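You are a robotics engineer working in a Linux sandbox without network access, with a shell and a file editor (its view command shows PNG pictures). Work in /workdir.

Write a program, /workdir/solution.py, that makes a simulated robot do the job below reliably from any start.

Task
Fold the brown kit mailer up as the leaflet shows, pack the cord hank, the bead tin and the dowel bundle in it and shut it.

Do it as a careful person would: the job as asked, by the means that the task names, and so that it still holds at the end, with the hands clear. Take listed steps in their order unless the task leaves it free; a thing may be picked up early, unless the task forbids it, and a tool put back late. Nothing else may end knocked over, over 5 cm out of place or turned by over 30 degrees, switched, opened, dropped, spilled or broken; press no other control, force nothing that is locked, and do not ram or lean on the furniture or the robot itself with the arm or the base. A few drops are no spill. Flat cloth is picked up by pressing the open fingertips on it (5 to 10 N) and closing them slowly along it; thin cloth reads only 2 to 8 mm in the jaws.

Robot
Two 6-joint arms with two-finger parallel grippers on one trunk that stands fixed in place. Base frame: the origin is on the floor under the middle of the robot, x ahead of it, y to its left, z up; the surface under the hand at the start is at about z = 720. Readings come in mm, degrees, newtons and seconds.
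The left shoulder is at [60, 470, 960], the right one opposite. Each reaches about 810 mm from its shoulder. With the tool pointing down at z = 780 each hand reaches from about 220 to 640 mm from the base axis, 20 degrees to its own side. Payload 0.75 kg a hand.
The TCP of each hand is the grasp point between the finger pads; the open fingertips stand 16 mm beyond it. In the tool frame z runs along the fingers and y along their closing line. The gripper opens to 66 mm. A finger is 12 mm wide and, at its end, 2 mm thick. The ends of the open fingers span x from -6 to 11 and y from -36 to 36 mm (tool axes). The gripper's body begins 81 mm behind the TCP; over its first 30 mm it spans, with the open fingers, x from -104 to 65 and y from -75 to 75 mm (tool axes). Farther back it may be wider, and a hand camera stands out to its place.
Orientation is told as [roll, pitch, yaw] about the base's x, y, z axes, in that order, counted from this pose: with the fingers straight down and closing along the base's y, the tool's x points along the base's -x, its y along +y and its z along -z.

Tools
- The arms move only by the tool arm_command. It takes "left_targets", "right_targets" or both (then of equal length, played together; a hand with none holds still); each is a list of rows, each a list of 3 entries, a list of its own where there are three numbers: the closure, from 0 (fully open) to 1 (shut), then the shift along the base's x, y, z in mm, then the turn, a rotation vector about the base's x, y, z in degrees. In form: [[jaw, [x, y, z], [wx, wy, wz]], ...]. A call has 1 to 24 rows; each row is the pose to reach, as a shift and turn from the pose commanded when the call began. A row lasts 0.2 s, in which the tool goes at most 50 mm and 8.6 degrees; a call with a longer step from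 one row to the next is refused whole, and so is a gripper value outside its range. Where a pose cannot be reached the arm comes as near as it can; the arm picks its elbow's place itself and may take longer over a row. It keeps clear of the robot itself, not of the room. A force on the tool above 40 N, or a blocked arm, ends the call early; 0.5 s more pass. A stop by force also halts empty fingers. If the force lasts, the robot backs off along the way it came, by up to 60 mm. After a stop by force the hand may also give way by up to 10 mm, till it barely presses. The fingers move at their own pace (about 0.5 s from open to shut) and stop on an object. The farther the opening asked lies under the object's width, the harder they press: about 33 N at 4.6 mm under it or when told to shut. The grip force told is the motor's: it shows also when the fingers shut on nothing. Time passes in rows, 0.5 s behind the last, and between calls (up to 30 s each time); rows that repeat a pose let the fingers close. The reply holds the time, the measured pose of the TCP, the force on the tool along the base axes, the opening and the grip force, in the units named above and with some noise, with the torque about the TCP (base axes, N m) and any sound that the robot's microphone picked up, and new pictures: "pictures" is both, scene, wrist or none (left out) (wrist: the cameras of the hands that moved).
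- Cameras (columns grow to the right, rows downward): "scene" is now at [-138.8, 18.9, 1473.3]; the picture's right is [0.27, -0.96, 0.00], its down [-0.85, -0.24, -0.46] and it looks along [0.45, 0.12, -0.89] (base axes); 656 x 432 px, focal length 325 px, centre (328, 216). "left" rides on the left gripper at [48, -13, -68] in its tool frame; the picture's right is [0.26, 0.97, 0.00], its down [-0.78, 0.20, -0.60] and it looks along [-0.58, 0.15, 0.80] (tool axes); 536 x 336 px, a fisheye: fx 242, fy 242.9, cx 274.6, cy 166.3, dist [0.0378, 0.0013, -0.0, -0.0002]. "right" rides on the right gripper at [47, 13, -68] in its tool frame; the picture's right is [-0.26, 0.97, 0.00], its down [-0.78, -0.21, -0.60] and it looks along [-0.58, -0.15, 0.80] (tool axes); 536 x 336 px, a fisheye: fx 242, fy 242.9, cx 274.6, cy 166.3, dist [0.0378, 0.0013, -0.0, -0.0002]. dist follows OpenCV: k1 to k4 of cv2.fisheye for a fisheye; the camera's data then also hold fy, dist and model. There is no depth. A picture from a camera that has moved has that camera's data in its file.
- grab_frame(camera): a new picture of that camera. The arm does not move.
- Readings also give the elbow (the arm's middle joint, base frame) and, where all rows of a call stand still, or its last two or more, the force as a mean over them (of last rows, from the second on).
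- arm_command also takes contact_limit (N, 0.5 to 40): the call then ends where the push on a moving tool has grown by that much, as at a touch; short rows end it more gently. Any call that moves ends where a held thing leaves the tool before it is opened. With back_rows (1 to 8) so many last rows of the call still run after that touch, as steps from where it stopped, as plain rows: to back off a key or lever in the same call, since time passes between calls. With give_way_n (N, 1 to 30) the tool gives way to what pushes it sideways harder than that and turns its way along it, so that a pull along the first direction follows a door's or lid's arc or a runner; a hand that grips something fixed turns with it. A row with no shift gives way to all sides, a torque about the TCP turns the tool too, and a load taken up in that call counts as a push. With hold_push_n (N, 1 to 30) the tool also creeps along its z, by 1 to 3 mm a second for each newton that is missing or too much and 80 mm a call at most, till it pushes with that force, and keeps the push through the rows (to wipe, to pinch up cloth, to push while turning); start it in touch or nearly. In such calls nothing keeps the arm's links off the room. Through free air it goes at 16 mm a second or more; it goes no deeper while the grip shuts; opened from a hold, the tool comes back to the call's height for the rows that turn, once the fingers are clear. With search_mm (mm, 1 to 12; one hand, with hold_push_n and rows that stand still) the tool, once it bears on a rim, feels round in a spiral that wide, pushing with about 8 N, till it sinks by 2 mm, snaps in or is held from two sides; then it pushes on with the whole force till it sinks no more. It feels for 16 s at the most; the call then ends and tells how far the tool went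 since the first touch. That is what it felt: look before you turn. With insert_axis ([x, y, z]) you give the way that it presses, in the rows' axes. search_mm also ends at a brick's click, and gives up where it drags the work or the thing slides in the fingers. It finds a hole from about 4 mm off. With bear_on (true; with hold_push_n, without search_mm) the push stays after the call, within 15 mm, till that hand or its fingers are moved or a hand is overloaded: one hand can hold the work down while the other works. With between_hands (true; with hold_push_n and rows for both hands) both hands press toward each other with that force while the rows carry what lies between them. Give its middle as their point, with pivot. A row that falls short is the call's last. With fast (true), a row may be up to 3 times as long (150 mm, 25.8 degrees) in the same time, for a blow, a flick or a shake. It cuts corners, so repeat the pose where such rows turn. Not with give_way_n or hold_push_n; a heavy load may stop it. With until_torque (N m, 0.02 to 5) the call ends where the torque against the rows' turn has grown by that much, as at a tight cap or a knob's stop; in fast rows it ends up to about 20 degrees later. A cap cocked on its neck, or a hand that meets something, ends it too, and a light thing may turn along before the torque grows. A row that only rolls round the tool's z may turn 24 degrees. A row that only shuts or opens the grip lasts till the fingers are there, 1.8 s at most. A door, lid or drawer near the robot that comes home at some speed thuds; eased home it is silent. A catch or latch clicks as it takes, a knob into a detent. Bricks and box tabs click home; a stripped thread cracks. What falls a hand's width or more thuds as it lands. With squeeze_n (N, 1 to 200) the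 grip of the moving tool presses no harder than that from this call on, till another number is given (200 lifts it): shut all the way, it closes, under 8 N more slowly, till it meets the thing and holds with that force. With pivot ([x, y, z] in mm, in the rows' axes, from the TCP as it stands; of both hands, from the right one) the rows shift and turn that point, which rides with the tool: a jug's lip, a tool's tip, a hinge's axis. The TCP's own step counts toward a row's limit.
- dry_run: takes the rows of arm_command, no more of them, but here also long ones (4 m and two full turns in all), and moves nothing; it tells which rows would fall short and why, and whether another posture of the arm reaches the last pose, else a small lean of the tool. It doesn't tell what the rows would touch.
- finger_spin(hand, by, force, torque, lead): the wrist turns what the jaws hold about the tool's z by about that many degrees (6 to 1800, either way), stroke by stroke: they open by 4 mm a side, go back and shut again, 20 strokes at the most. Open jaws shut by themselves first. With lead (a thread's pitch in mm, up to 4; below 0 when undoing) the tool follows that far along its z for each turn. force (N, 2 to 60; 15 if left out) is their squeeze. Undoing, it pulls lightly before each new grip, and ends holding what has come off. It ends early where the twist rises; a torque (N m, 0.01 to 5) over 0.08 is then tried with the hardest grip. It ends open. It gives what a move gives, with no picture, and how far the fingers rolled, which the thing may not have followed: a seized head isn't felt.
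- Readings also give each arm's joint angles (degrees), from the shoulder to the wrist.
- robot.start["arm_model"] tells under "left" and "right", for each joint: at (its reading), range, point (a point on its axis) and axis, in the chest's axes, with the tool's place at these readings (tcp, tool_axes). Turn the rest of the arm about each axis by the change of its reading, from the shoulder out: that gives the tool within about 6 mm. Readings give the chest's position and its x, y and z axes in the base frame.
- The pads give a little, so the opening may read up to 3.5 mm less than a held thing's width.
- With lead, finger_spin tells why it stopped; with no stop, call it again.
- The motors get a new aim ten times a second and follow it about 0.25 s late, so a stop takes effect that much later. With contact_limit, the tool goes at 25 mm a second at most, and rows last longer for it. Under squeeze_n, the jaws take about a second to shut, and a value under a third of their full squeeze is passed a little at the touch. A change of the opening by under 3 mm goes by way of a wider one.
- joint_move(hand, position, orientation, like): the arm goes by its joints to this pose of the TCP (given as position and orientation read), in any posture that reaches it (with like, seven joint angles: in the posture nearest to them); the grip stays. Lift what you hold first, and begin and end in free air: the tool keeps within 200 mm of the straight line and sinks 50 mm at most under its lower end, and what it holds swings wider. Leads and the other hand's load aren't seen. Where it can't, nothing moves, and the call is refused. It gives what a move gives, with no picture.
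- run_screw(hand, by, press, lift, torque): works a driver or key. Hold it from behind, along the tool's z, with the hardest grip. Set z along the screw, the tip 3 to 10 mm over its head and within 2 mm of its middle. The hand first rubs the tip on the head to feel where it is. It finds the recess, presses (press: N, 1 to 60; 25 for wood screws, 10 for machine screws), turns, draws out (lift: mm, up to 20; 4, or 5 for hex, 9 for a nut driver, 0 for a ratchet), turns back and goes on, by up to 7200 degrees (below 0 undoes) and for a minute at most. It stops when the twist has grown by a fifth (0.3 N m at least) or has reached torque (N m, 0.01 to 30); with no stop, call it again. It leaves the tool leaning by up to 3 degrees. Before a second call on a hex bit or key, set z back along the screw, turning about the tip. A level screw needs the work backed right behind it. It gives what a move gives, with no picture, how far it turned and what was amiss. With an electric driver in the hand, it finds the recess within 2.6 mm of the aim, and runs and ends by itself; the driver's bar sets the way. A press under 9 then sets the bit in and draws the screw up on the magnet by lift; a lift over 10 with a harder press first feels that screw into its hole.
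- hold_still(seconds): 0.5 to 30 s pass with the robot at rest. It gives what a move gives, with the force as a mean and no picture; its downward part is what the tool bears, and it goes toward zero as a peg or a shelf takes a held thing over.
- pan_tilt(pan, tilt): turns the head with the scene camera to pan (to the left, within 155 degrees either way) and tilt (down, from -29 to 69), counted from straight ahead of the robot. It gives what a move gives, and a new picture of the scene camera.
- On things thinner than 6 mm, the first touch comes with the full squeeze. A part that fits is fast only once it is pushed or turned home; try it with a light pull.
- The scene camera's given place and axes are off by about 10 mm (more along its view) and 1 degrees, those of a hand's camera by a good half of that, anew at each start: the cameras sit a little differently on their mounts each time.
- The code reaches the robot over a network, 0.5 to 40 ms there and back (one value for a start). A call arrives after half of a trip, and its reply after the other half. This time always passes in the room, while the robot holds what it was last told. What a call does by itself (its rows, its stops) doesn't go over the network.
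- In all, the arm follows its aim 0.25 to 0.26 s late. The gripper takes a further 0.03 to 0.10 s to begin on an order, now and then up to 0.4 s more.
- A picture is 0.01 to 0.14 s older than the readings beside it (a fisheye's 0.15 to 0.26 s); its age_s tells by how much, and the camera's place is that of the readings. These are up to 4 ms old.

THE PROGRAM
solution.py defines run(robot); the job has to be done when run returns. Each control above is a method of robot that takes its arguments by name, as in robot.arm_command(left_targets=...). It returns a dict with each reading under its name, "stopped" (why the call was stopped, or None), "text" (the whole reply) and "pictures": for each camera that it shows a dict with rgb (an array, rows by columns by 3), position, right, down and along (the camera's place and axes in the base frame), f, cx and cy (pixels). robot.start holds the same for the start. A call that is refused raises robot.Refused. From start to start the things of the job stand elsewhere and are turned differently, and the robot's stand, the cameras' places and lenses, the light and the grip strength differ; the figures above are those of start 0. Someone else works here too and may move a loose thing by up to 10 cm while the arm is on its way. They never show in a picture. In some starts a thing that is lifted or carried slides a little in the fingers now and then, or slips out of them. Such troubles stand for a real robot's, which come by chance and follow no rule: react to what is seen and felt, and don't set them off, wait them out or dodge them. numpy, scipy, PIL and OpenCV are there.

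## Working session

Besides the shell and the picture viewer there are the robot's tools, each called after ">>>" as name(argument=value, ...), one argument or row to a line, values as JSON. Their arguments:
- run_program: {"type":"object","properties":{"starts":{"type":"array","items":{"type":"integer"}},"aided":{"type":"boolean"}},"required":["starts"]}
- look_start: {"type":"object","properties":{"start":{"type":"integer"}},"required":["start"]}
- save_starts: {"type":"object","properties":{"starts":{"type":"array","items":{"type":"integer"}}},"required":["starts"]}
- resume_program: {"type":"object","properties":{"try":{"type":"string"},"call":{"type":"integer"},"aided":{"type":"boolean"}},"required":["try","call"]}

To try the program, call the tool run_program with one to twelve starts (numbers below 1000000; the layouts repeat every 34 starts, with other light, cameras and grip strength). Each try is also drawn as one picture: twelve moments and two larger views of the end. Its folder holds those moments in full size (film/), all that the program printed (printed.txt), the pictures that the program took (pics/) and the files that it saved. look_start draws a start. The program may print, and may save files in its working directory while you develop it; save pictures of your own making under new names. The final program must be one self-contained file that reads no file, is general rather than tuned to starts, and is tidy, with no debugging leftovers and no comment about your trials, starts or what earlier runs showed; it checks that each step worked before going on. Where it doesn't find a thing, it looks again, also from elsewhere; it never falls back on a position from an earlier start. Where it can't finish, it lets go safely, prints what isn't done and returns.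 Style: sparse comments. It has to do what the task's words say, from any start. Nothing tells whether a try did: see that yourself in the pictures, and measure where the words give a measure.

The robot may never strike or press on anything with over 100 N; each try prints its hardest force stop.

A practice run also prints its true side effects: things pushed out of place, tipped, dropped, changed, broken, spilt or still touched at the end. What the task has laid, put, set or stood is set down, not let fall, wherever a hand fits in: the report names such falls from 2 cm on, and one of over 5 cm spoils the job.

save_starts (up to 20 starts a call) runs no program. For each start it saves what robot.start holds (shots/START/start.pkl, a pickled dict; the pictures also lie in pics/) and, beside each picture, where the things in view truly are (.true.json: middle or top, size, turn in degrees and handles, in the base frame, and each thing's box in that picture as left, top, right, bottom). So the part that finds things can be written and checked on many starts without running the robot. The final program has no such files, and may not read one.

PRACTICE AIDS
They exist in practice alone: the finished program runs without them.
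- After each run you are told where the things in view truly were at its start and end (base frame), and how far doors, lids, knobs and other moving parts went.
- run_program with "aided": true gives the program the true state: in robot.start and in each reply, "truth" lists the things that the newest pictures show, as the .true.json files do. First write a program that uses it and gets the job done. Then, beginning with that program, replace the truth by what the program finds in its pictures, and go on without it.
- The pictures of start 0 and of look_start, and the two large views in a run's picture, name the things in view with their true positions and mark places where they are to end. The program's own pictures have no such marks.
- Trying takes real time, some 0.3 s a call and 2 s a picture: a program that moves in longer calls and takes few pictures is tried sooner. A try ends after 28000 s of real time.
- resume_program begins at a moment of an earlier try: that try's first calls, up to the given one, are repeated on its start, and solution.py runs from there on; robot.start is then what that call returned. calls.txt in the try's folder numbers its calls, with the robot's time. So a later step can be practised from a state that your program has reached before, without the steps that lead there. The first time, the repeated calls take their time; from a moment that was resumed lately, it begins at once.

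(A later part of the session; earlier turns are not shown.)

View /workdir/start0/pics/000_scene.png

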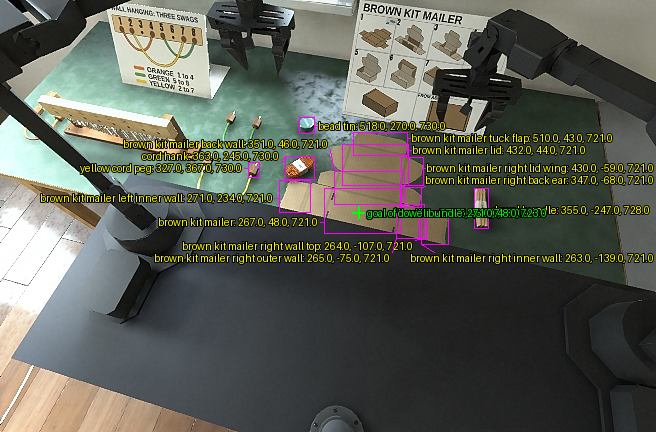

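```bash
cd /workdir; python3 dev/lg.py 067_start7 101 190 'F|B|rFE|rBE|lFE|lBE' | cut -c1-210
```

```text
101 look_down:718 box 395 -23 722 -1/0 lFE=1
102 travel:689 L(-36 55 104.9)e(-14 35 73)f(-6 8 2)g0 R(-74 -121 44.2)e(3 0 -1)f(-4 -5 2)g56 box 395 -23 722 -1/0 lFE=1 rBE=-1
103 travel:689 L(-22 20 32.3)e(0 -0 0)f(-5 6 4)g0 R(-74 -120 44.2)e(3 1 -1)f(-2 -3 2)g56 box 395 -23 722 -1/0 B=84 lBE=-1 lFE=1 rBE=-1
104 hold:696 L(-23 21 9.3)e(-1 1 -1)f(-4 5 5)g0 box 395 -23 722 -1/0 B=84 lBE=-1 lFE=1 rBE=-1
105 hold:697 L(-22 20 1.9)e(-0 -0 -1)f(0 -3 17)g0 box 395 -23 721 -1/0 B=84 lBE=-1 lFE=1 rBE=-1
106 pry:837 R(-76 -120 13.5)e(1 1 2)f(-3 -2 4)g56 box 395 -23 721 -1/0 B=84 lBE=-1 lFE=1 rBE=-1
107 pry:838 R(-77 -122 1.4)e(-0 -1 -2)f(3 4 10)g56 box 395 -23 721 -1/0 B=83 lBE=-1 lFE=1 rBE=-1
108 pry:843 R(-79 -110 1.6)e(-2 0 0)f(-5 -10 7)g57 box 395 -23 721 -1/0 B=83 lBE=-1 lFE=1 rBE=-1
109 pry:843 R(-78 -110 1.6)e(0 0 -0)f(2 -4 1)g57 box 395 -23 721 -1/0 B=83 lBE=-1 lFE=1 rBE=-1
110 pry:850 R(-78 -108 15.5)e(1 -0 -1)f(-1 -6 -6)g57 box 395 -23 721 -1/0 B=83 lBE=-1 lFE=1 rBE=-1 rFE=16
111 pry:850 R(-78 -102 28.8)e(0 -1 -0)f(-2 -6 -5)g57 box 395 -23 721 -1/0 B=83 lBE=-1 lFE=1 rBE=-1 rFE=33
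112 pry:850 R(-78 -96 37.4)e(0 -2 0)f(-1 -4 -3)g57 box 395 -23 721 -1/0 B=83 lBE=-1 lFE=1 rFE=45
113 pry:857 R(-78 -109 43.9)e(0 -1 -1)f(5 7 -4)g56 box 395 -23 721 -1/0 B=83 lBE=-1 lFE=1 rFE=18
114 raise_front:926 R(-88 -139 14.2)e(0 -3 -1)f(-3 -2 6)g30 box 395 -23 721 -1/0 B=83 lBE=-1 lFE=1 rFE=18
115 raise_front:926 R(-88 -137 14.1)e(0 -1 -1)f(-1 -2 -2)g30 box 395 -23 721 -1/0 B=83 lBE=-1 lFE=1 rFE=18
116 raise_front:927 R(-87 -106 16.5)e(1 1 0)f(-1 -3 -0)g2 box 395 -23 721 -1/0 B=83 lBE=-1 lFE=1 rFE=43
117 raise_front:930 R(-52 -111 33.9)e(-2 -1 -3)f(-11 -3 -2)g7 box 396 -22 722 0/0 B=83 F=60 lBE=-1 lFE=1 rBE=-1 rFE=38
118 raise_front:931 L(-21 21 2.4)e(1 1 -1)f(0 -1 18)g0 R(-51 -111 34.1)e(-0 -1 -2)f(-10 -3 -2)g7 box 397 -22 722 0/0 B=83 F=60 lBE=-1 lFE=1 rBE=-1 rFE=38
119 raise_front:932 R(-81 -145 56.0)e(-0 1 -1)f(3 3 -8)g30 box 395 -23 721 -1/0 B=82 F=31 lBE=-1 lFE=1 rFE=21
120 raise_front:935 L(-20 35 31.6)e(2 0 1)f(5 -7 -9)g0 box 395 -23 721 -1/0 B=82 F=31 lBE=-1 lFE=1 rFE=21
121 travel:689 L(12 119 32.4)e(0 -1 0)f(-6 5 4)g0 R(-131 -77 72.4)e(-20 -117 9)f(-3 -5 2)g0 box 395 -23 721 -1/0 B=82 F=31 lBE=-1 lFE=1 rFE=21
122 travel:689 L(13 119 32.4)e(1 -1 0)f(-5 4 3)g0 R(-113 42 64.2)e(-2 2 1)f(-4 -8 3)g0 box 395 -23 721 -1/0 B=82 F=31 lBE=-1 lFE=1 rFE=21
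123 hold:696 L(13 120 10.2)e(1 -0 0)f(-5 4 5)g0 box 395 -23 721 -1/0 B=82 F=31 lBE=-1 lFE=1 rFE=21
124 hold:697 L(11 121 1.7)e(-1 1 -1)f(0 -2 18)g0 box 395 -23 722 -1/0 B=82 F=31 lBE=-1 lFE=1 rFE=21
125 raise_front:939 R(-116 42 13.6)e(-5 2 0)f(-6 -10 7)g0 box 395 -23 721 -1/0 B=82 F=24 lBE=-1 lFE=1 rFE=21
126 raise_front:939 R(-117 42 13.0)e(-6 2 -0)f(-6 -7 6)g0 box 395 -22 721 -1/0 B=82 F=23 lBE=-1 lFE=1 rFE=21
127 raise_front:939 R(-117 42 12.9)e(-6 2 -1)f(-7 -7 6)g0 box 395 -22 721 -1/0 B=82 F=23 lBE=-1 lFE=1 rFE=21
128 raise_front:940 R(-8 41 33.1)e(5 1 12)f(-15 -19 24)g0 box 408 -17 721 3/0 B=81 F=142 lBE=-1 lFE=-8 rFE=-7
129 raise_front:941 L(16 127 1.6)e(4 7 -1)f(2 1 22)g0 R(-4 41 27.3)e(9 1 6)f(-9 -9 15)g0 box 408 -17 721 3/0 B=81 F=151 lBE=-1 lFE=-36 rFE=-37
130 raise_front:942 R(-62 38 45.3)e(7 -2 0)f(7 10 -6)g0 box 408 -17 721 3/0 B=81 F=89 lBE=-1 lFE=-16 rFE=-12
131 raise_front:944 R(-67 37 88.6)e(7 -3 -2)f(4 4 -5)g0 box 408 -17 721 3/0 B=81 F=89 lBE=-1 lFE=-16 rFE=-12
132 raise_front:945 L(15 140 32.5)e(3 0 -0)f(7 -4 -9)g0 box 408 -18 721 3/0 B=81 F=89 lBE=-1 lFE=-16 rFE=-12
133 travel:689 L(-17 142 115.6)e(58 -1 -61)f(8 -5 -6)g66 R(-56 -43 130.7)e(19 100 -46)f(7 8 -4)g66 box 408 -18 721 3/0 F=89 lBE=-1 lFE=-16 rFE=-12
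134 travel:689 L(-50 138 149.4)e(25 -5 -28)f(6 -4 -4)g66 R(-61 -110 160.8)e(14 33 -16)f(7 6 -3)g66 box 408 -18 721 3/0 F=89 lBE=-1 lFE=-16 rFE=-12
135 travel:689 L(-76 144 175.2)e(-1 1 -2)f(6 -6 -5)g66 R(-69 -146 177.0)e(6 -3 -0)f(7 6 -2)g66 box 408 -18 721 3/0 lFE=-16 rFE=-12
136 look_down:718 box 408 -18 721 3/0 lFE=-16 rFE=-12
137 travel:689 L(-37 141 111.5)e(-37 -24 80)f(-6 5 2)g0 R(8 -138 115.1)e(-72 37 70)f(-7 -3 2)g0 box 408 -18 721 3/0 lFE=-16 rBE=-1 rFE=-12
138 travel:689 L(1 164 32.5)e(1 -1 1)f(-6 4 4)g0 R(85 -176 46.7)e(5 -1 2)f(-6 -2 4)g0 box 408 -18 721 3/0 lBE=-1 lFE=-16 rBE=-1
139 hold:696 L(-1 165 9.4)e(-1 0 -1)f(-5 3 5)g0 box 408 -18 721 3/0 lBE=-1 lFE=-16 rBE=-1
140 hold:697 L(-0 165 1.6)e(-0 0 -1)f(1 -1 17)g0 box 408 -18 722 3/0 lBE=-1 lFE=-16 rBE=-1
141 turn_ears:961 R(85 -125 26.0)e(5 -0 -1)f(-6 -3 4)g0 box 408 -18 722 3/0 lBE=-1 lFE=-16 rBE=-1
142 turn_ears:961 R(81 -126 26.0)e(1 -1 -1)f(9 2 -8)g0 box 408 -18 722 3/0 lBE=-1 lFE=-16 rBE=-1
143 turn_ears:962 R(48 -83 26.4)e(18 -20 1)f(-6 -11 6)g0 box 400 -16 725 0/2 B=109 lBE=-1 lFE=-16 rBE=26
144 turn_ears:963 L(0 167 1.4)e(0 2 -2)f(-0 1 22)g0 R(49 -83 26.2)e(18 -19 1)f(-5 -11 6)g0 box 400 -16 725 0/2 B=109 lBE=-2 lFE=-16 rBE=26
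145 turn_ears:964 R(16 -171 45.6)e(1 -1 1)f(6 2 -8)g0 box 388 -16 722 -4/0 lBE=-1 lFE=-16 rBE=12 rFE=-12
146 turn_ears:961 R(-80 -126 27.7)e(-0 -1 1)f(-3 -3 6)g0 box 388 -16 722 -4/0 lBE=-1 lFE=-16 rBE=12 rFE=-12
147 turn_ears:962 R(-36 -60 24.4)e(-5 4 -1)f(6 2 -5)g0 box 388 -16 722 -4/0 B=84 F=88 lBE=-1 lFE=-16 rBE=12 rFE=-12
148 turn_ears:963 L(-0 166 1.5)e(-0 1 -2)f(-1 0 20)g0 R(-36 -60 24.5)e(-5 4 -0)f(5 2 -5)g0 box 388 -16 722 -4/0 B=84 F=88 lBE=-1 lFE=-16 rBE=12 rFE=-12
149 turn_ears:964 R(-13 -170 45.3)e(2 0 0)f(7 2 -8)g0 box 388 -16 722 -4/0 lBE=-1 lFE=-16 rBE=12 rFE=-12
150 turn_ears:966 L(2 185 32.2)e(2 -0 -1)f(6 -4 -8)g0 box 388 -16 722 -4/0 lBE=-1 lFE=-16 rBE=12 rFE=-12
151 travel:689 L(-22 176 112.8)e(53 33 -64)f(5 -3 -6)g66 R(-38 -170 119.1)e(37 -27 -58)f(4 0 -5)g66 box 388 -16 722 -4/0 lBE=-1 lFE=-16 rBE=12 rFE=-12
152 travel:689 L(-51 157 146.2)e(24 14 -31)f(7 -5 -4)g66 R(-63 -153 148.8)e(12 -10 -28)f(6 2 -5)g66 box 388 -16 722 -4/0 lFE=-16 rBE=12 rFE=-12
153 travel:689 L(-76 143 176.0)e(-1 -0 -1)f(7 -7 -2)g66 R(-77 -144 175.2)e(-2 -1 -2)f(4 2 -3)g66 box 388 -16 722 -4/0 lFE=-16 rBE=12 rFE=-12
154 look_down:718 box 388 -16 722 -4/0 lFE=-16 rBE=12 rFE=-12
155 travel:689 L(-32 138 110.3)e(-32 -27 78)f(-7 5 2)g0 R(18 -153 136.7)e(-62 22 92)f(1 0 2)g0 box 388 -16 722 -4/0 lBE=-1 lFE=-16 rBE=12 rFE=-12
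156 travel:689 L(1 164 33.2)e(1 -1 1)f(-5 3 4)g0 R(81 -175 45.3)e(1 0 0)f(-5 -2 5)g0 box 388 -16 722 -4/0 lBE=-1 lFE=-16 rBE=12
157 hold:696 L(-0 166 11.3)e(-0 1 1)f(-6 3 4)g0 box 388 -16 722 -4/0 lBE=-1 lFE=-16 rBE=12
158 hold:697 L(0 166 1.4)e(0 1 -2)f(2 -1 20)g0 box 388 -16 722 -4/0 lBE=-1 lFE=-16 rBE=12
159 turn_ears:961 R(80 -124 27.6)e(0 1 1)f(-4 -4 4)g0 box 388 -16 722 -4/0 lBE=-1 lFE=-16 rBE=12
160 turn_ears:962 R(35 -66 25.6)e(5 -2 1)f(-6 -5 4)g0 box 387 -16 722 -4/0 B=77 lBE=-1 lFE=-16 rBE=150 rFE=-12
161 turn_ears:963 L(-0 166 1.4)e(-0 1 -2)f(2 -2 19)g0 R(36 -65 25.9)e(5 -1 1)f(-5 -5 4)g0 box 387 -16 722 -4/0 B=76 lBE=-1 lFE=-16 rBE=150 rFE=-12
162 turn_ears:964 R(17 -170 45.0)e(2 -0 0)f(4 3 -8)g0 box 387 -16 722 -4/0 lBE=-1 lFE=-16 rBE=85 rFE=-12
163 turn_ears:961 R(-79 -126 26.1)e(1 -1 -1)f(-3 -4 4)g0 box 387 -16 722 -4/0 lBE=-1 lFE=-16 rBE=85 rFE=-12
164 turn_ears:962 R(-33 -62 25.8)e(-3 2 1)f(-3 -6 6)g0 box 387 -16 722 -4/0 B=75 F=79 lBE=-1 lFE=-16 rBE=85 rFE=144
165 turn_ears:963 L(0 166 1.4)e(0 1 -2)f(1 -1 20)g0 R(-33 -61 25.8)e(-3 3 1)f(-3 -5 5)g0 box 387 -16 722 -4/0 B=75 F=79 lBE=-1 lFE=-16 rBE=85 rFE=144
166 turn_ears:964 R(-13 -169 45.2)e(2 1 0)f(5 4 -8)g0 box 387 -16 722 -4/0 lBE=-1 lFE=-16 rBE=85 rFE=82
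167 turn_ears:966 L(1 184 33.5)e(1 -1 1)f(7 -4 -8)g0 box 386 -16 722 -4/0 lBE=-1 lFE=-16 rBE=85 rFE=82
168 travel:689 L(-32 167 126.5)e(43 24 -50)f(6 -3 -5)g66 R(-57 -159 135.9)e(18 -16 -41)f(1 -0 -5)g66 box 386 -16 722 -4/0 lBE=-1 lFE=-16 rFE=82
169 travel:689 L(-76 143 176.7)e(-1 -0 -0)f(9 -5 -2)g66 R(-74 -142 178.3)e(1 1 1)f(2 2 -5)g66 box 386 -16 722 -4/0 lFE=-16 rBE=85 rFE=82
170 look_down:718 box 386 -16 722 -4/0 lFE=-16 rBE=85 rFE=82
171 travel:689 L(13 138 112.1)e(-67 -37 67)f(-8 3 4)g0 R(-36 -141 113.0)e(-36 24 81)f(-5 -4 2)g0 box 386 -16 722 -4/0 lBE=-1 lFE=-16 rBE=85 rFE=82
172 travel:689 L(81 175 44.5)e(1 0 -1)f(-6 2 5)g0 R(0 -165 32.6)e(0 -0 1)f(-5 -3 4)g0 box 386 -16 722 -4/0 lBE=-1 rBE=85 rFE=82
173 hold:696 R(0 -165 11.4)e(0 0 1)f(-4 -3 5)g0 box 386 -16 722 -4/0 lBE=-1 rBE=85 rFE=82
174 hold:697 R(-1 -167 1.3)e(-1 -2 -2)f(3 1 20)g0 box 386 -16 722 -4/0 lBE=-1 rBE=85 rFE=82
175 turn_ears:961 L(84 130 26.6)e(4 5 -0)f(-5 4 6)g0 box 386 -16 722 -4/0 B=75 lBE=-1 rBE=85 rFE=82
176 turn_ears:961 L(82 126 27.0)e(2 1 -0)f(8 -2 -5)g0 box 386 -16 722 -4/0 B=75 lBE=4 rBE=85 rFE=82
177 turn_ears:962 L(30 61 24.9)e(-1 -3 -0)f(-6 6 5)g0 box 386 -16 721 -4/0 B=80 lBE=148 lFE=-16 rBE=85 rFE=82
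178 turn_ears:963 L(31 60 25.2)e(0 -3 0)f(-6 5 4)g0 R(-1 -167 1.3)e(-1 -2 -2)f(2 2 20)g0 box 386 -16 721 -4/0 B=80 lBE=148 lFE=-16 rBE=85 rFE=82
179 turn_ears:964 L(14 166 44.7)e(-1 -4 -0)f(7 -4 -8)g0 box 386 -16 722 -4/0 lBE=84 lFE=-16 rBE=85 rFE=82
180 turn_ears:961 L(-84 121 26.9)e(-4 -4 -0)f(-5 4 4)g0 box 386 -16 722 -4/0 F=79 lBE=84 lFE=-13 rBE=85 rFE=82
181 turn_ears:961 L(-82 123 26.7)e(-2 -2 -0)f(-5 3 4)g0 box 386 -16 722 -4/0 F=79 lBE=84 lFE=-10 rBE=85 rFE=82
182 turn_ears:961 L(-81 124 26.6)e(-1 -1 -0)f(-5 2 2)g0 box 386 -16 722 -4/0 F=79 lBE=84 lFE=-10 rBE=85 rFE=82
183 turn_ears:962 L(-32 62 26.6)e(-1 -2 2)f(1 0 1)g0 box 386 -16 721 -4/0 B=79 F=79 lBE=84 lFE=148 rBE=85 rFE=82
184 turn_ears:963 L(-32 62 25.9)e(-2 -2 1)f(1 0 0)g0 R(-1 -167 1.3)e(-1 -2 -2)f(2 1 20)g0 box 386 -16 721 -4/0 B=79 F=79 lBE=84 lFE=148 rBE=85 rFE=82
185 turn_ears:964 L(-13 168 44.4)e(2 -2 -1)f(7 -2 -7)g0 box 386 -16 722 -4/0 lBE=84 lFE=84 rBE=85 rFE=82
186 turn_ears:966 R(2 -185 31.2)e(2 -0 -2)f(5 2 -7)g0 box 386 -16 722 -4/0 lBE=84 lFE=84 rBE=85 rFE=82
187 travel:689 L(-37 168 120.2)e(38 25 -57)f(0 0 -6)g66 R(-24 -176 112.6)e(51 -33 -64)f(6 3 -5)g66 box 386 -16 722 -4/0 lFE=84 rBE=85 rFE=82
188 travel:689 L(-62 151 152.9)e(13 8 -24)f(1 0 -6)g66 R(-53 -157 145.5)e(22 -14 -32)f(4 2 -6)g66 box 386 -16 722 -4/0 lBE=84 lFE=84 rBE=85 rFE=82
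189 travel:689 L(-73 142 177.0)e(2 -1 0)f(2 -0 -5)g66 R(-77 -144 175.1)e(-2 -1 -2)f(3 3 -4)g66 box 386 -16 722 -4/0 lBE=84 lFE=84 rBE=85 rFE=82
190 look_down:718 box 386 -16 722 -4/0 lBE=84 lFE=84 rBE=85 rFE=82
```

View /workdir/runs/067_start7/film.png

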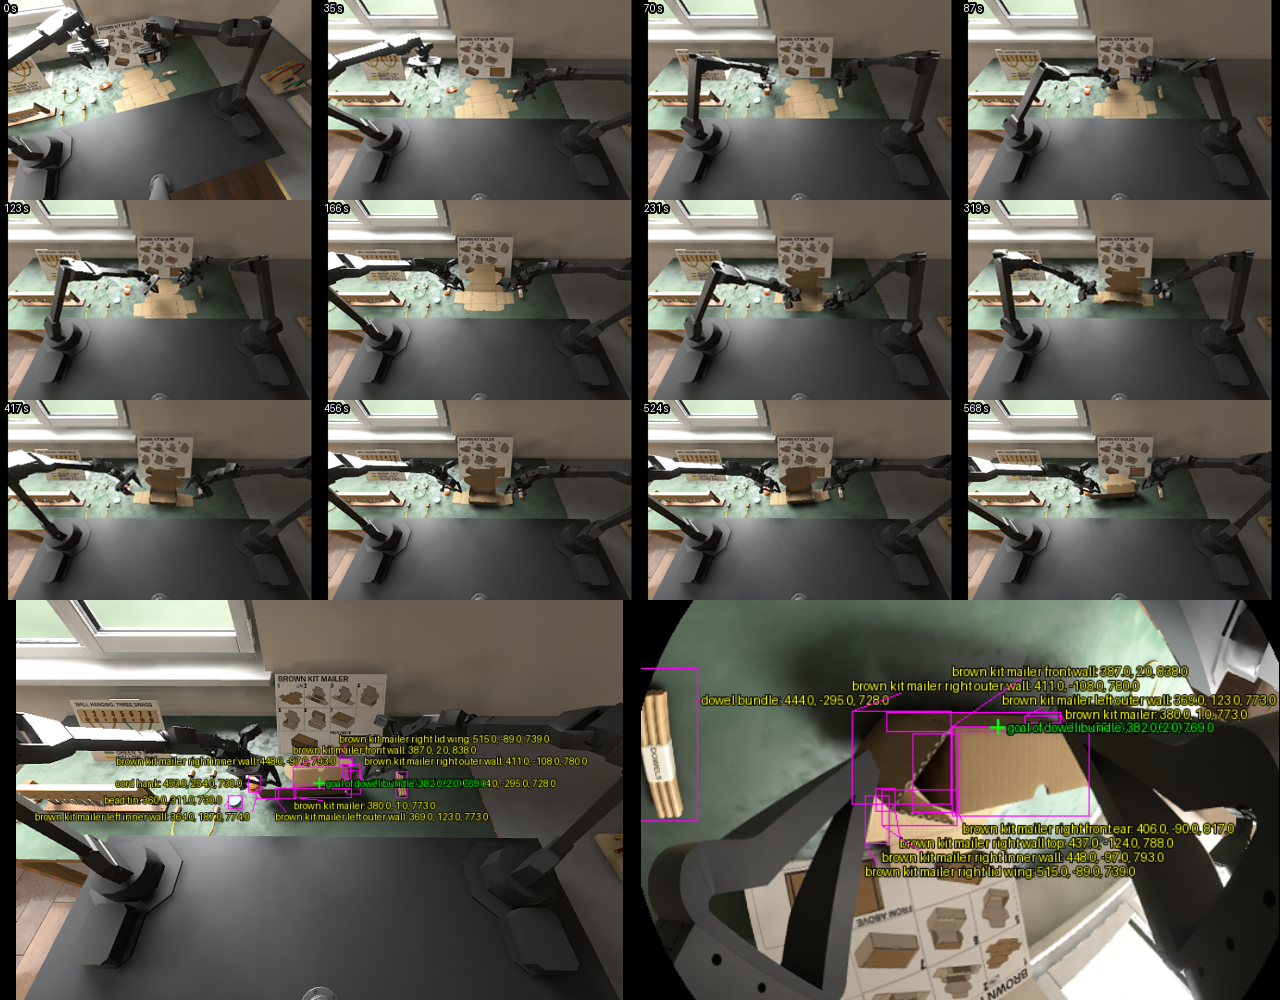

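```bash
cd /workdir; python3 dev/lg.py 067_start7 246 266 'F|B|rO|rT|rI' | cut -c1-170; echo; python3 dev/lg.py 067_start23 248 288 'F|B|rO|rT|rI|rFE|rBE' | cut -c1-170
```

```text
246 travel:689 L(-37 95 129.5)e(-37 59 40)f(-6 8 1)g0 R(-2 -239 49.0)e(-2 -4 -1)f(-8 -2 4)g0 box 402 10 721 7/0 F=79 rI=20
247 travel:689 L(-2 39 85.3)e(-2 3 -5)f(-4 9 3)g0 R(-2 -239 48.9)e(-2 -4 -1)f(-4 -1 2)g0 box 402 10 721 7/0 B=77 F=79 rI=20
248 hold:696 L(-2 38 7.2)e(-2 2 -3)f(-4 6 3)g0 box 402 10 721 7/0 B=77 F=79 rI=20
249 hold:697 L(-1 37 1.9)e(-1 1 -1)f(0 -1 25)g0 box 402 10 721 7/0 B=77 F=79 rI=20
250 roll_side:997 R(-1 -217 9.6)e(-1 -2 1)f(-7 -1 4)g0 box 402 10 721 7/0 B=77 F=79 rI=20
251 roll_side:998 R(-1 -78 77.5)e(-1 6 2)f(-5 -4 6)g0 box 407 15 721 10/0 B=77 F=79 rI=50 rO=84 rT=11
252 roll_side:1003 R(-3 -74 69.2)e(-3 8 1)f(-6 -5 9)g0 box 407 15 721 10/0 B=77 F=79 rI=61 rO=91 rT=15
253 roll_side:1003 R(-4 -74 64.4)e(-4 7 1)f(-4 -3 17)g0 box 407 15 721 10/0 B=77 F=79 rI=82 rO=90 rT=17
254 roll_side:1003 R(-4 -73 63.3)e(-4 7 4)f(2 -1 25)g0 box 407 15 721 10/0 B=77 F=79 rI=69 rO=89 rT=36
255 roll_side:1003 R(-4 -74 60.4)e(-4 6 2)f(-5 -3 29)g0 box 407 15 721 10/0 B=77 F=79 rI=40 rO=85 rT=70
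256 roll_side:1004 L(2 41 1.7)e(2 5 -1)f(-1 3 27)g0 R(-4 -74 60.2)e(-4 6 2)f(-5 -2 30)g0 box 407 15 721 10/0 B=77 F=79 rI=37 rO=85 rT=72
257 roll_side:1005 R(1 -149 82.8)e(1 1 -2)f(8 2 -8)g0 box 407 15 721 10/0 B=77 F=79 rI=41 rO=46 rT=38
258 roll_side:1007 R(-5 -119 53.7)e(-1 2 -2)f(-8 -2 4)g60 box 407 15 721 10/0 B=77 F=79 rI=50 rO=46 rT=46
259 roll_side:1008 R(-6 -70 69.6)e(-2 4 1)f(-8 -6 4)g60 box 407 15 721 10/0 B=77 F=79 rI=41 rO=90 rT=38
260 roll_side:1009 R(-6 -83 40.1)e(-2 6 -2)f(-4 -4 0)g14 box 406 14 721 9/0 B=78 F=79 rI=107 rO=90 rT=56
261 roll_side:1011 R(-9 -86 40.0)e(-5 5 -5)f(-1 1 -7)g11 box 405 13 722 8/0 B=79 F=79 rI=116 rO=90 rT=55
262 roll_side:1015 R(-8 -86 39.6)e(-4 4 10)f(2 2 1)g9 box 405 13 721 8/0 B=80 F=80 rI=122 rO=90 rT=55 stopped in row 6 (right hand): the force on the tool passed its limi
263 withdraw:710 L(-8 51 67.0)e(-0 -0 -4)f(6 -9 -6)g0 box 405 14 723 8/1 F=80 rI=122 rO=90 rT=56
264 withdraw:710 R(-28 -88 103.2)e(-1 0 -4)f(8 8 -5)g23 box 359 -5 771 8/39 B=80 F=80 rI=99 rO=88 rT=48
265 travel:689 L(-48 104 143.5)e(27 -39 -33)f(6 -9 -3)g66 R(-73 -138 138.0)e(2 5 -39)f(8 6 -5)g66 box 380 1 773 5/71 F=80 rI=69 rO=51 rT=38
266 travel:689 L(-76 144 172.1)e(-1 1 -5)f(6 -7 -2)g66 R(-78 -144 173.5)e(-3 -1 -4)f(9 4 -1)g66 box 380 1 773 5/71 F=80 rI=69 rO=51 rT=38

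248 hold:696 L(-1 37 7.9)e(-1 1 -2)f(-5 8 4)g0 box 420 34 721 8/0 B=80 F=86 rI=16 rO=1 rT=2
249 hold:697 L(1 35 3.6)e(1 -1 1)f(-0 1 22)g0 box 421 33 721 8/0 B=80 F=86 rI=16 rO=1 rT=2
250 roll_side:997 R(-1 -218 8.0)e(-1 -3 -1)f(-7 -1 4)g0 box 421 33 721 8/0 B=80 F=86 rFE=74 rI=16 rO=1 rT=2
251 roll_side:997 R(1 -215 7.8)e(1 -0 -1)f(-8 -1 2)g0 box 421 33 721 8/0 B=80 F=86 rFE=74 rI=16 rO=1 rT=2
252 roll_side:998 R(2 -89 73.7)e(2 -5 -2)f(-10 -10 6)g0 box 425 39 721 11/0 B=65 F=82 rBE=96 rFE=112 rI=-5 rO=93 rT=3
253 roll_side:1001 R(2 -86 73.4)e(2 -3 -2)f(-10 -11 5)g0 box 425 39 721 11/0 B=65 F=82 rBE=99 rFE=127 rI=-3 rO=94 rT=5
254 roll_side:1001 R(2 -85 73.5)e(2 -2 -1)f(-2 -8 3)g0 box 425 39 721 11/0 B=65 F=82 rBE=101 rFE=135 rI=-2 rO=95 rT=5
255 roll_side:1003 R(2 -85 66.1)e(2 -3 -2)f(-8 -7 8)g0 box 425 39 721 11/0 B=65 F=80 rBE=104 rFE=138 rI=-3 rO=96 rT=4
256 roll_side:1003 R(-3 -88 50.4)e(-3 -7 -13)f(-3 -6 6)g0 box 425 39 721 11/0 B=65 F=79 rBE=104 rFE=134 rI=2 rO=96 rT=2
257 roll_side:1003 R(-13 -91 27.8)e(-13 -11 -31)f(4 -3 3)g0 box 425 39 721 11/0 B=65 F=79 rBE=99 rFE=115 rI=2 rO=94 rT=2
258 roll_side:1003 R(-15 -92 23.8)e(-15 -12 -34)f(3 -3 4)g0 box 425 39 721 11/0 B=65 F=79 rBE=97 rFE=108 rI=2 rO=93 rT=2
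259 roll_side:1004 L(3 39 3.4)e(3 3 0)f(-1 3 27)g0 R(-16 -92 23.0)e(-16 -12 -35)f(3 -4 4)g0 box 425 39 721 11/0 B=65 F=79 rBE=96 rFE=105 rI=2 rO=93 rT=2
260 roll_side:1005 R(1 -149 83.9)e(1 1 -1)f(10 3 -8)g0 box 425 39 721 11/0 B=65 F=79 rBE=83 rFE=92 rI=3 rO=55 rT=2
261 roll_side:1007 R(-5 -121 55.5)e(-1 -0 0)f(-8 -5 5)g60 box 425 39 721 11/0 B=65 F=79 rBE=86 rFE=92 rI=7 rO=83 rT=5
262 roll_side:1008 R(-4 -73 68.4)e(-0 1 -0)f(-7 -7 5)g59 box 425 39 721 11/0 B=65 F=78 rBE=106 rFE=132 rI=27 rO=97 rT=18
263 roll_side:1009 R(-3 -80 51.7)e(1 9 9)f(-8 -8 11)g18 box 425 39 721 11/0 B=65 F=72 rBE=93 rFE=93 rI=119 rO=91 rT=17
264 roll_side:1011 R(-3 -83 51.5)e(1 8 7)f(-7 -6 5)g17 box 425 39 721 11/0 B=65 F=72 rBE=89 rFE=89 rI=118 rO=90 rT=23
265 withdraw:710 L(-5 51 71.7)e(1 -1 -0)f(6 -9 -6)g0 box 425 39 721 11/0 B=65 F=72 rBE=89 rFE=89 rI=116 rO=90 rT=25
266 withdraw:710 R(-23 -83 118.0)e(-0 2 -1)f(8 8 -4)g31 box 421 51 721 6/0 B=66 F=72 rFE=86 rI=66 rO=54 rT=27
267 travel:689 L(-45 104 146.6)e(30 -39 -30)f(6 -6 -2)g66 R(-73 -137 149.2)e(2 6 -28)f(10 6 -2)g66 box 421 51 721 6/0 F=72 rFE=86 rI=66 rO=54 rT=27
268 travel:689 L(-75 142 176.0)e(-0 -1 -1)f(6 -7 -3)g66 R(-76 -143 175.9)e(-1 -0 -1)f(8 5 -4)g66 box 421 51 721 6/0 rBE=83 rFE=86 rI=66 rO=54 rT=27
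269 look_down:718 box 421 51 721 6/0 rBE=83 rFE=86 rI=66 rO=54 rT=27
270 travel:689 L(-43 85 133.7)e(-43 49 44)f(-5 6 1)g0 R(1 -235 49.9)e(1 0 -0)f(-3 -1 3)g0 box 421 51 721 6/0 F=72 rBE=83 rFE=86 rI=66 rO=54 rT=27
271 travel:689 L(0 37 89.5)e(0 1 -0)f(-6 8 1)g0 R(2 -235 49.8)e(2 0 -0)f(-3 -1 3)g0 box 421 51 721 6/0 B=66 F=72 rI=66 rO=54 rT=27
272 hold:696 L(0 36 9.5)e(0 0 -0)f(-5 6 3)g0 box 421 51 721 6/0 B=66 F=72 rFE=86 rI=66 rO=54 rT=27
273 hold:697 L(1 36 3.3)e(1 -0 0)f(5 -6 23)g0 box 421 51 721 6/0 B=66 F=72 rFE=86 rI=66 rO=54 rT=27
274 roll_side:997 R(-1 -216 9.1)e(-1 -1 0)f(-6 -3 4)g0 box 421 51 721 6/0 B=66 F=72 rFE=86 rI=66 rO=54 rT=27
275 roll_side:998 R(-5 -78 75.7)e(-5 6 -0)f(-8 -5 4)g0 box 421 51 721 6/0 B=66 F=72 rBE=83 rFE=86 rI=68 rO=66 rT=28
276 roll_side:1003 R(-9 -73 65.0)e(-9 9 -3)f(-5 -3 5)g0 box 421 51 721 6/0 B=66 F=72 rBE=83 rFE=86 rI=79 rO=65 rT=31
277 roll_side:1003 R(-9 -70 62.6)e(-9 11 -0)f(-3 1 15)g0 box 421 51 721 6/0 B=66 F=72 rBE=89 rFE=90 rI=84 rO=69 rT=28
278 roll_side:1003 R(-10 -69 62.0)e(-10 11 3)f(-1 2 25)g0 box 421 51 721 6/0 B=66 F=72 rBE=91 rFE=93 rI=88 rO=70 rT=24
279 roll_side:1003 R(-10 -69 61.8)e(-10 11 4)f(1 3 27)g0 box 421 51 721 6/0 B=66 F=72 rBE=92 rFE=94 rI=88 rO=71 rT=23
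280 roll_side:1004 L(1 35 3.3)e(1 -1 0)f(3 -4 21)g0 R(-9 -68 61.7)e(-9 12 4)f(1 3 27)g0 box 421 51 721 6/0 B=66 F=72 rBE=93 rFE=95 rI=89 rO=71 rT=22
281 roll_side:1005 R(1 -149 83.7)e(1 1 -1)f(9 4 -8)g0 box 421 51 721 6/0 B=66 F=72 rBE=83 rFE=92 rI=66 rO=53 rT=27
282 roll_side:1007 R(-6 -119 54.4)e(-2 2 -1)f(-6 -4 4)g60 box 421 51 721 6/0 B=66 F=72 rBE=83 rFE=92 rI=68 rO=53 rT=27
283 roll_side:1008 R(-5 -71 68.6)e(-1 3 0)f(-10 -8 5)g60 box 421 51 721 6/0 B=66 F=72 rBE=100 rFE=103 rI=66 rO=94 rT=26
284 roll_side:1009 R(-2 -83 45.3)e(2 6 3)f(-3 -5 1)g22 box 421 52 721 7/0 B=66 F=71 rBE=89 rFE=89 rI=118 rO=90 rT=24
285 roll_side:1011 R(-4 -84 46.1)e(0 6 1)f(-5 -4 -1)g21 box 420 51 721 6/0 B=66 F=72 rBE=89 rFE=89 rI=115 rO=90 rT=27
286 withdraw:710 L(-8 48 71.7)e(1 -1 0)f(6 -9 -6)g0 box 420 50 722 6/0 B=66 F=72 rBE=89 rFE=89 rI=113 rO=89 rT=29
287 withdraw:710 R(-22 -86 113.7)e(1 1 -0)f(9 9 -4)g34 box 413 59 721 2/0 B=68 F=72 rBE=83 rFE=87 rI=67 rO=54 rT=27
288 travel:689 L(-45 106 146.1)e(30 -37 -31)f(7 -7 -3)g66 R(-70 -134 150.3)e(5 9 -27)f(9 8 -2)g66 box 413 59 721 2/0 F=72 rBE=83 rFE=87 rI=67 rO=54 rT=27
```

```bash
cd /workdir; grep -l -i click runs/0[3-6]*/*.txt | head -20; for r in 050 054; do d=$(ls -d runs/${r}*); echo "## $d"; sed -E 's/ +/ /g' $d/out.txt | tail -32 | cut -c1-230; done
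```

```text
runs/050_start14/out.txt
runs/054_start14/out.txt
## runs/050_start14
178 regrip box [411 8 723] 2 1 L[ 2.1 41.7 5. ][ 0 -1 1] R[ 2.7 -89. 47.5][ 5 8 -8] B=82 F=84 lBE=84 lFE=87 lO=1 lT=-1 rBE=89 rFE=89 rI=89 rO=87 rT=57 rW=21
 gap 22.4 1.6
179 shut box [412 9 723] 2 1 L[ 2.9 41.9 5.1][-2 3 2] R[ 3.3 -92.5 48. ][ 6 6 -8] B=82 F=84 lBE=84 lFE=87 lO=1 lT=-1 rBE=90 rFE=90 rI=112 rO=90 rT=68 rW=21
 gap 8.6 27.4
180 down box [412 9 722] 2 0 L[ 2.9 41.8 5.2][-2 3 2] R[ 2.3 -92.9 45.9][ 0 1 11] B=82 F=84 lBE=84 lFE=87 lO=1 lT=-1 rBE=90 rFE=90 rI=111 rO=90 rT=68 rW=21
 gap 8.6 27.2
181 down box [412 9 721] 2 0 L[ 2.9 41.8 5.1][-2 3 2] R[ 2.9 -92. 45.8][-4 -3 26] B=82 F=84 lBE=84 lFE=87 lO=1 lT=-1 rBE=90 rFE=90 rI=112 rO=90 rT=68 rW=21
 gap 8.6 27.2
182 down box [412 9 721] 2 0 L[ 2.9 41.8 5.1][-2 2 1] R[ 4. -91.4 43.2][-8 -7 33] B=82 F=84 lBE=84 lFE=87 lO=1 lT=-1 rBE=90 rFE=90 rI=108 rO=90 rT=72 rW=21
 gap 9.0 27.4
183 down box [412 10 722] 2 0 L[ 2.8 41.7 5. ][-1 2 1] R[ 5.8 -91.6 34.7][-11 -12 33] B=82 F=84 lBE=84 lFE=87 lT=-1 rBE=90 rFE=90 rI=104 rO=90 rT=76 rW=21
 gap 9.0 27.0
184 down box [412 10 722] 2 0 L[ 2.8 41.7 5. ][0 1 1] R[ 7.6 -91.7 26.6][-10 -10 33] B=83 F=84 lBE=84 lFE=87 lT=-1 rBE=90 rFE=90 rI=102 rO=90 rT=78 rW=21
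 gap 8.6 26.8
185 open box [413 10 721] 2 0 L[ 2.7 41.7 4.9][-2 2 1] R[ 6.6 -91. 26.4][ 2 2 -4] B=83 F=84 lBE=84 lFE=87 lT=-1 rBE=89 rFE=89 rI=102 rO=90 rT=77 rW=21
 gap 29.8 0.0
186 up box [413 10 721] 2 0 L[ 2.7 41.6 4.9][-1 2 2] R[ 5.9 -84.8 95.1][ 0 1 -6] B=83 F=84 lBE=84 lFE=87 lT=-1 rBE=89 rFE=89 rI=102 rO=90 rT=77 rW=21
 gap 29.8 0.0
== checkpoint latched call 186 clock 342.5
 cheat [416.4 10.7 2.4] [421.4 10.7 2.4]
 !! 189 ['heard: click, click']
189 top6 box [413 10 721] 2 0 L[ -0.5 98.6 120.2][ 6 -8 -5] R[ 0. -88.3 63.5][ 1 1 14] B=83 F=84 lBE=84 lFE=87 rBE=91 rFE=90 rI=99 rO=90 rT=80 rW=21
 gap 0.0 21.2
190 top14 box [413 10 721] 2 0 L[ -0.6 98.8 120.4][ 6 -8 -4] R[ 0.1 -88.2 63.3][ 2 3 21] B=83 F=84 lBE=84 lFE=87 rBE=91 rFE=90 rI=97 rO=90 rT=82 rW=21
 gap 0.0 21.5
191 top22 box [413 10 721] 2 0 L[ -0.7 98.9 120.6][ 5 -7 -4] R[ 0.2 -88.6 62.9][ 0 0 26] B=83 F=84 lBE=84 lFE=87 rBE=90 rFE=90 rI=94 rO=90 rT=86 rW=21
 gap 0.0 20.8
192 top28 box [413 10 722] 2 0 L[ -0.8 99.1 120.7][ 5 -6 -4] R[ 0.2 -88.9 62.3][ 1 1 33] B=84 F=84 lBE=84 lFE=87 rBE=90 rFE=90 rI=91 rO=90 rT=89 rW=21
 gap 0.0 20.8
193 up box [412 7 721] 2 0 L[ -0.7 99.2 120.8][ 5 -6 -4] R[ -0. -90. 89.][ 0 0 -5] B=84 F=84 lBE=84 lFE=87 rBE=89 rFE=89 rI=91 rO=89 rT=88 rW=21
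 gap 0.0 21.5
== checkpoint pressed call 193 clock 352.0
## runs/054_start14
 slid 64.8 -0.6 [-12.6 14.4 18.5]
 edge 60.1 -0.4 [10.3 -3.5 -6.3]
206 arc18 box [412 7 721] 2 0 L[ -8. 184.1 19. ][ 0 9 -6] R[ -0.9 -36.3 3.4][ 3 3 19] B=84 F=84 lBE=84 lFE=87 lI=8 lT=8 rBE=89 rFE=89 rI=91 rO=90 rT=88
 angle 17 r -0.6 t 2.5
207 arc34 box [412 7 721] 2 0 L[ -7.7 177.8 33. ][-2 10 -4] R[ -0.8 -36.4 3.4][ 2 3 19] B=84 F=84 lBE=84 lFE=87 lI=17 lT=15 rBE=89 rFE=89 rI=91 rO=90 rT=88
 angle 31 r -0.7 t 2.2
208 arc49 box [412 6 721] 2 0 L[ -7.5 168.8 44.9][-2 9 0] R[ -1. -36.3 3.4][ 2 3 18] B=84 F=84 lBE=84 lFE=87 lI=34 lT=13 rBE=89 rFE=89 rI=91 rO=90 rT=88
 angle 46 r -0.2 t 2.1
209 arc63 box [412 6 721] 2 0 L[ -7.5 152.9 55.3][-6 12 10] R[ -1. -36.3 3.4][ 3 4 19] B=84 F=84 lBE=84 lFE=87 lI=61 lT=7 rBE=89 rFE=89 rI=91 rO=90 rT=88
 angle 64 r -0.9 t 1.9
212 b97 box [412 6 721] 1 0 L[ 3.7 88. 74.5][-4 5 8] R[ -0.7 -37.1 3.3][ 1 2 19] F=84 lBE=89 lFE=89 lI=45 lO=87 lT=8 rBE=89 rFE=89 rI=91 rO=90 rT=88
213 more box [412 6 721] 1 0 L[ 3.4 84.6 74.5][-4 5 7] R[ -0.7 -37.1 3.3][ 1 0 19] F=84 lBE=90 lFE=90 lI=42 lO=90 lT=7 rBE=89 rFE=89 rI=91 rO=90 rT=88
214 press box [412 6 721] 1 0 L[ 3.3 80.7 68.8][-3 2 11] R[ -0.7 -37.1 3.3][ 1 1 18] F=84 lBE=90 lFE=90 lI=62 lO=90 lT=19 rBE=89 rFE=89 rI=91 rO=90 rT=88
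215 press box [412 6 721] 1 0 L[ 3. 81.1 63.1][-2 2 16] R[ -0.7 -37.1 3.3][ 2 1 18] F=84 lBE=89 lFE=89 lI=51 lO=86 lT=56 rBE=89 rFE=89 rI=91 rO=90 rT=88
216 press box [412 6 721] 1 0 L[ 3. 82.3 60.1][-2 1 26] R[ -0.6 -37.1 3.3][ 2 2 17] F=84 lBE=88 lFE=88 lI=25 lO=84 lT=85 rBE=89 rFE=89 rI=91 rO=90 rT=88
217 press box [412 6 721] 1 0 L[ 3. 82.4 60. ][-2 1 30] R[ -0.6 -37.1 3.3][ 2 1 18] F=84 lBE=88 lFE=88 lI=24 lO=84 lT=85 rBE=89 rFE=89 rI=91 rO=90 rT=88
218 pressed box [412 6 721] 1 0 L[ 3. 82.4 59.9][-2 1 30] R[ -0.6 -37.1 3.2][ 1 1 18] F=84 lBE=88 lFE=88 lI=22 lO=84 lT=86 rBE=89 rFE=89 rI=91 rO=90 rT=88
219 off box [412 6 721] 1 0 L[ 2.8 156.2 79.8][ 7 -3 -8] R[ -0.8 -37.1 3.3][ 1 0 19] B=84 F=84 lBE=84 lI=34 lO=47 lT=48 rBE=89 rFE=89 rI=91 rO=90 rT=88
221 up box [412 6 721] 1 0 L[-6.1 77.1 64.4][-5 6 4] R[ -0.8 -37.1 3.3][ 1 1 18] B=84 F=84 lBE=88 lFE=88 lI=34 lO=85 lT=48 rBE=89 rFE=89 rI=91 rO=90 rT=88
222 rolled box [411 6 721] 2 0 L[-14.5 88.1 33.9][-2 3 -1] R[ -1.4 -36.4 3.4][ 0 1 18] B=84 F=84 lBE=89 lFE=89 lI=101 lO=89 lT=72 rBE=89 rFE=89 rI=91 rO=90 rT=88
 gap 12.2 9.5
224 shut box [410 7 721] 3 0 L[-16.4 89.7 35.4][-2 -1 -3] R[ -2.1 -35.6 3.6][ 1 1 18] B=84 F=84 lBE=90 lFE=90 lI=110 lO=90 lT=70 rBE=89 rFE=89 rI=91 rO=90 rT=88
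 gap 8.3 22.4
 !! 225 ['heard: click, click']
225 drawn box [410 7 721] 3 0 L[-15.1 89.1 18.6][-11 12 36] R[ -1.8 -35.7 3.3][ 2 1 17] B=84 F=84 lBE=90 lFE=90 lI=100 lO=90 lT=81 rBE=89 rFE=89 rI=91 rO=90 rT=88
 gap 8.6 22.7
227 open box [410 7 721] 3 0 L[-12.2 94.8 73.1][ 3 -2 -6] R[ -2.1 -35.7 3.6][ 0 0 19] B=84 F=84 lBE=89 lFE=89 lI=99 lO=90 lT=80 rBE=89 rFE=89 rI=91 rO=90 rT=88
 gap 26.6 0.1
229 top box [410 7 721] 3 0 L[-9.4 93.8 61.1][ 1 -1 38] R[ -1.8 -35.7 3.4][ 1 2 17] B=84 F=84 lBE=90 lFE=90 lI=99 lO=90 lT=80 rBE=89 rFE=89 rI=91 rO=90 rT=88
 gap 0.0 19.2
231 done box [410 6 721] 3 0 L[-10.2 92.3 81.7][ 1 -1 -5] R[ 3.7 -47.1 92.9][ 9 8 -5] lBE=89 lFE=89 lI=99 lO=90 lT=80 rBE=89 rI=91 rO=90 rT=88 rW=21
== checkpoint box call 234 clock 418.3
```

```bash
cd /workdir; python3 dev/lg.py 067_start7 45 51 'rW|B' | cut -c1-150; echo;  python3 dev/lg.py 067_start7 58 66 'rW|B' | cut -c1-150; echo; python3 dev/lg.py 067_start23 36 42 'rW|B' | cut -c1-150; echo;  python3 dev/lg.py 067_start23 199 210 'rO|rT|rI' | cut -c1-150; echo; python3 dev/lg.py 067_start23 228 239 'rO|rT|rI' | cut -c1-150; echo; python3 dev/lg.py 067_start7 194 205 'rO|rT|rI' | cut -c1-150
```

```text
45 pry:837 R(173 -115 10.4)e(-1 -1 -2)f(-10 -6 4)g56 box 306 -28 722 3/0
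46 pry:838 R(174 -114 0.0)e(-0 0 -3)f(9 5 10)g56 box 306 -27 722 3/0
47 pry:843 R(172 -101 0.5)e(-2 2 0)f(-16 -19 9)g57 box 306 -27 722 3/0
48 pry:843 R(172 -101 0.4)e(1 0 -0)f(10 -2 -2)g57 box 306 -27 722 3/0
49 pry:850 R(177 -97 18.3)e(5 2 3)f(3 -7 -6)g57 box 308 -28 722 4/0 rW=21
50 pry:850 R(158 -65 31.5)e(-14 25 1)f(-4 -3 -2)g56 box 308 -28 722 4/0 rW=5
51 withdraw:710 L(163 75 66.1)e(-2 1 2)f(8 -9 -6)g0 box 308 -28 722 4/0 rW=5

58 pry:837 R(176 -112 13.5)e(2 2 2)f(-4 -1 3)g55 box 308 -28 722 4/0 rW=5
59 pry:837 R(173 -115 9.6)e(-1 -1 -2)f(15 9 -6)g55 box 308 -28 722 4/0 rW=5
60 pry:837 R(175 -114 13.8)e(1 -0 2)f(-0 -0 -3)g55 box 308 -28 722 4/0 rW=5
61 pry:838 R(174 -114 0.2)e(0 -0 -3)f(9 5 10)g55 box 308 -28 722 4/0 rW=5
62 pry:843 R(173 -102 0.7)e(-1 1 0)f(-14 -18 9)g57 box 308 -28 722 4/0 rW=5
63 pry:843 R(172 -102 0.7)e(0 -0 0)f(5 -5 -3)g57 box 308 -28 722 4/0 rW=5
64 pry:850 R(173 -99 15.5)e(1 1 0)f(0 -8 -6)g57 box 308 -28 722 4/0 rW=23
65 pry:850 R(172 -91 29.1)e(0 2 0)f(-1 -8 -1)g56 box 308 -28 722 4/0 rW=42
66 pry:857 R(172 -108 35.6)e(-0 -1 -1)f(14 8 -5)g55 box 308 -28 722 4/0 rW=16

36 pry:837 R(175 -115 12.5)e(1 -1 1)f(-7 -6 3)g56 box 306 25 722 -1/0
37 pry:838 R(176 -114 1.9)e(2 0 -1)f(2 1 8)g56 box 306 25 722 -1/0
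38 pry:843 R(174 -105 1.7)e(0 -2 -0)f(-16 -22 8)g58 box 306 25 722 -1/0
39 pry:843 R(174 -105 1.6)e(0 -0 -0)f(14 5 -3)g57 box 306 25 722 -1/0
40 pry:850 R(176 -102 18.8)e(2 1 1)f(5 -3 -6)g57 box 306 25 722 -1/0 rW=20
41 pry:850 R(158 -74 33.2)e(-16 20 0)f(-10 -10 2)g56 box 306 25 722 -1/0 rW=5
42 withdraw:710 L(166 70 66.1)e(0 -0 0)f(10 -7 -7)g0 box 306 25 722 -1/0 rW=5

199 hold:697 L(-0 36 3.5)e(-0 -0 1)f(4 -5 23)g0 box 414 26 721 3/0 rI=1 rT=-1
200 pry:837 R(-1 -196 12.1)e(-1 -1 0)f(-7 -4 3)g56 box 414 26 721 3/0 rI=1 rT=-1
201 pry:838 R(1 -195 2.0)e(1 0 -1)f(6 4 9)g56 box 414 26 721 3/0 rI=1 rT=-1
202 pry:843 R(-0 -185 2.1)e(-0 -1 0)f(-12 -16 8)g57 box 414 26 721 3/0 rT=-1
203 pry:843 R(-0 -185 2.2)e(1 -0 0)f(8 -3 -0)g57 box 414 27 721 3/0 rT=-1
204 pry:850 R(1 -183 19.8)e(2 -0 -0)f(-2 -10 -6)g57 box 414 27 721 3/0 rI=9 rT=9
205 pry:850 R(2 -173 38.8)e(2 2 3)f(1 -2 -6)g56 box 414 27 721 3/0 rI=8 rT=2
206 pry:850 R(-7 -148 48.9)e(-6 11 -2)f(-8 -7 1)g56 box 414 27 721 3/0 rI=3 rT=-1
207 pry:857 R(0 -173 59.4)e(1 -0 1)f(10 7 -5)g56 box 414 27 721 3/0 rI=3 rT=-1
208 roll_side:997 R(2 -215 8.6)e(2 0 -0)f(-5 -2 4)g12 box 414 27 721 3/0 rI=3 rT=-1
209 roll_side:998 R(-7 -78 75.7)e(-7 6 -0)f(-7 -5 5)g1 box 414 27 721 3/0 rT=-1
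210 roll_side:1003 R(-9 -75 64.7)e(-9 7 -3)f(-6 -4 4)g1 box 414 27 721 3/0 rT=-1

228 hold:697 L(-0 36 3.7)e(-0 -0 1)f(2 -3 20)g0 box 414 27 721 3/0 rI=4 rT=-1
229 pry:837 R(-1 -197 11.2)e(-1 -1 -1)f(-8 -5 3)g56 box 414 27 721 3/0 rI=4 rT=-1
230 pry:838 R(1 -196 2.0)e(1 -1 -1)f(4 2 9)g56 box 414 27 721 3/0 rI=4 rT=-1
231 pry:843 R(1 -186 2.2)e(1 -1 0)f(-12 -17 8)g58 box 414 27 721 3/0 rI=4 rT=-1
232 pry:843 R(1 -185 2.2)e(1 0 -0)f(-8 -14 2)g57 box 414 27 721 3/0 rI=4 rT=-1
233 pry:850 R(3 -181 22.7)e(2 2 2)f(-3 -10 -4)g57 box 415 28 721 3/0 rI=15 rT=8
234 pry:850 R(0 -164 41.1)e(-0 9 2)f(0 -4 -4)g56 box 415 28 721 3/0 rI=36 rO=1 rT=15
235 pry:850 R(0 -153 49.5)e(-1 -1 -5)f(-10 -8 2)g56 box 415 28 721 3/0 rI=36 rO=10 rT=15
236 pry:850 R(1 -151 50.4)e(0 -3 -6)f(-10 -9 3)g56 box 415 28 721 3/0 rI=37 rO=11 rT=16
237 pry:857 R(4 -162 65.0)e(3 -0 0)f(10 7 -5)g56 box 415 28 721 3/0 rI=16 rT=2
238 roll_side:997 R(2 -216 10.2)e(2 -1 1)f(-6 -3 5)g0 box 414 28 721 3/0 rI=15 rT=2
239 roll_side:997 R(-0 -214 8.5)e(-0 1 -0)f(3 -0 3)g0 box 414 28 721 3/0 rI=15 rT=2

194 hold:697 L(0 36 2.3)e(0 0 -1)f(-1 2 24)g0 box 386 -16 721 -4/0 rI=1 rT=-1
195 pry:837 R(-0 -195 11.9)e(-0 -0 -0)f(-5 -4 4)g56 box 386 -16 721 -4/0 rI=1 rT=-1
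196 pry:838 R(-1 -196 0.9)e(-1 -0 -2)f(4 4 10)g56 box 386 -16 721 -4/0 rI=1 rT=-1
197 pry:843 R(-1 -185 1.2)e(-1 -0 0)f(-12 -18 12)g57 box 386 -16 721 -4/0 rT=-1
198 pry:843 R(-2 -185 1.1)e(0 -0 -0)f(5 -4 -2)g57 box 386 -16 721 -4/0 rT=-1
199 pry:850 R(-1 -182 19.2)e(1 -1 0)f(-2 -10 -6)g57 box 386 -16 721 -4/0 rI=9 rT=9
200 pry:850 R(-1 -175 34.8)e(1 -1 -0)f(-1 -9 -3)g57 box 386 -16 721 -4/0 rI=20 rT=15
201 pry:850 R(-2 -163 47.9)e(0 -1 1)f(-2 -6 -1)g56 box 386 -16 721 -4/0 rI=39 rT=14
202 pry:850 R(-1 -151 54.2)e(1 -4 -1)f(-7 -10 10)g56 box 386 -16 721 -4/0 rI=59 rT=8
203 pry:857 R(-2 -162 63.0)e(0 -1 0)f(6 6 -6)g56 box 386 -16 721 -4/0 rI=26 rT=1
204 roll_side:997 R(2 -219 8.6)e(2 -4 -0)f(-5 -4 3)g10 box 386 -16 721 -4/0 rI=15 rT=-1
205 roll_side:997 R(-1 -213 8.8)e(-1 2 -0)f(5 2 -3)g0 box 386 -16 721 -4/0 rI=20
```

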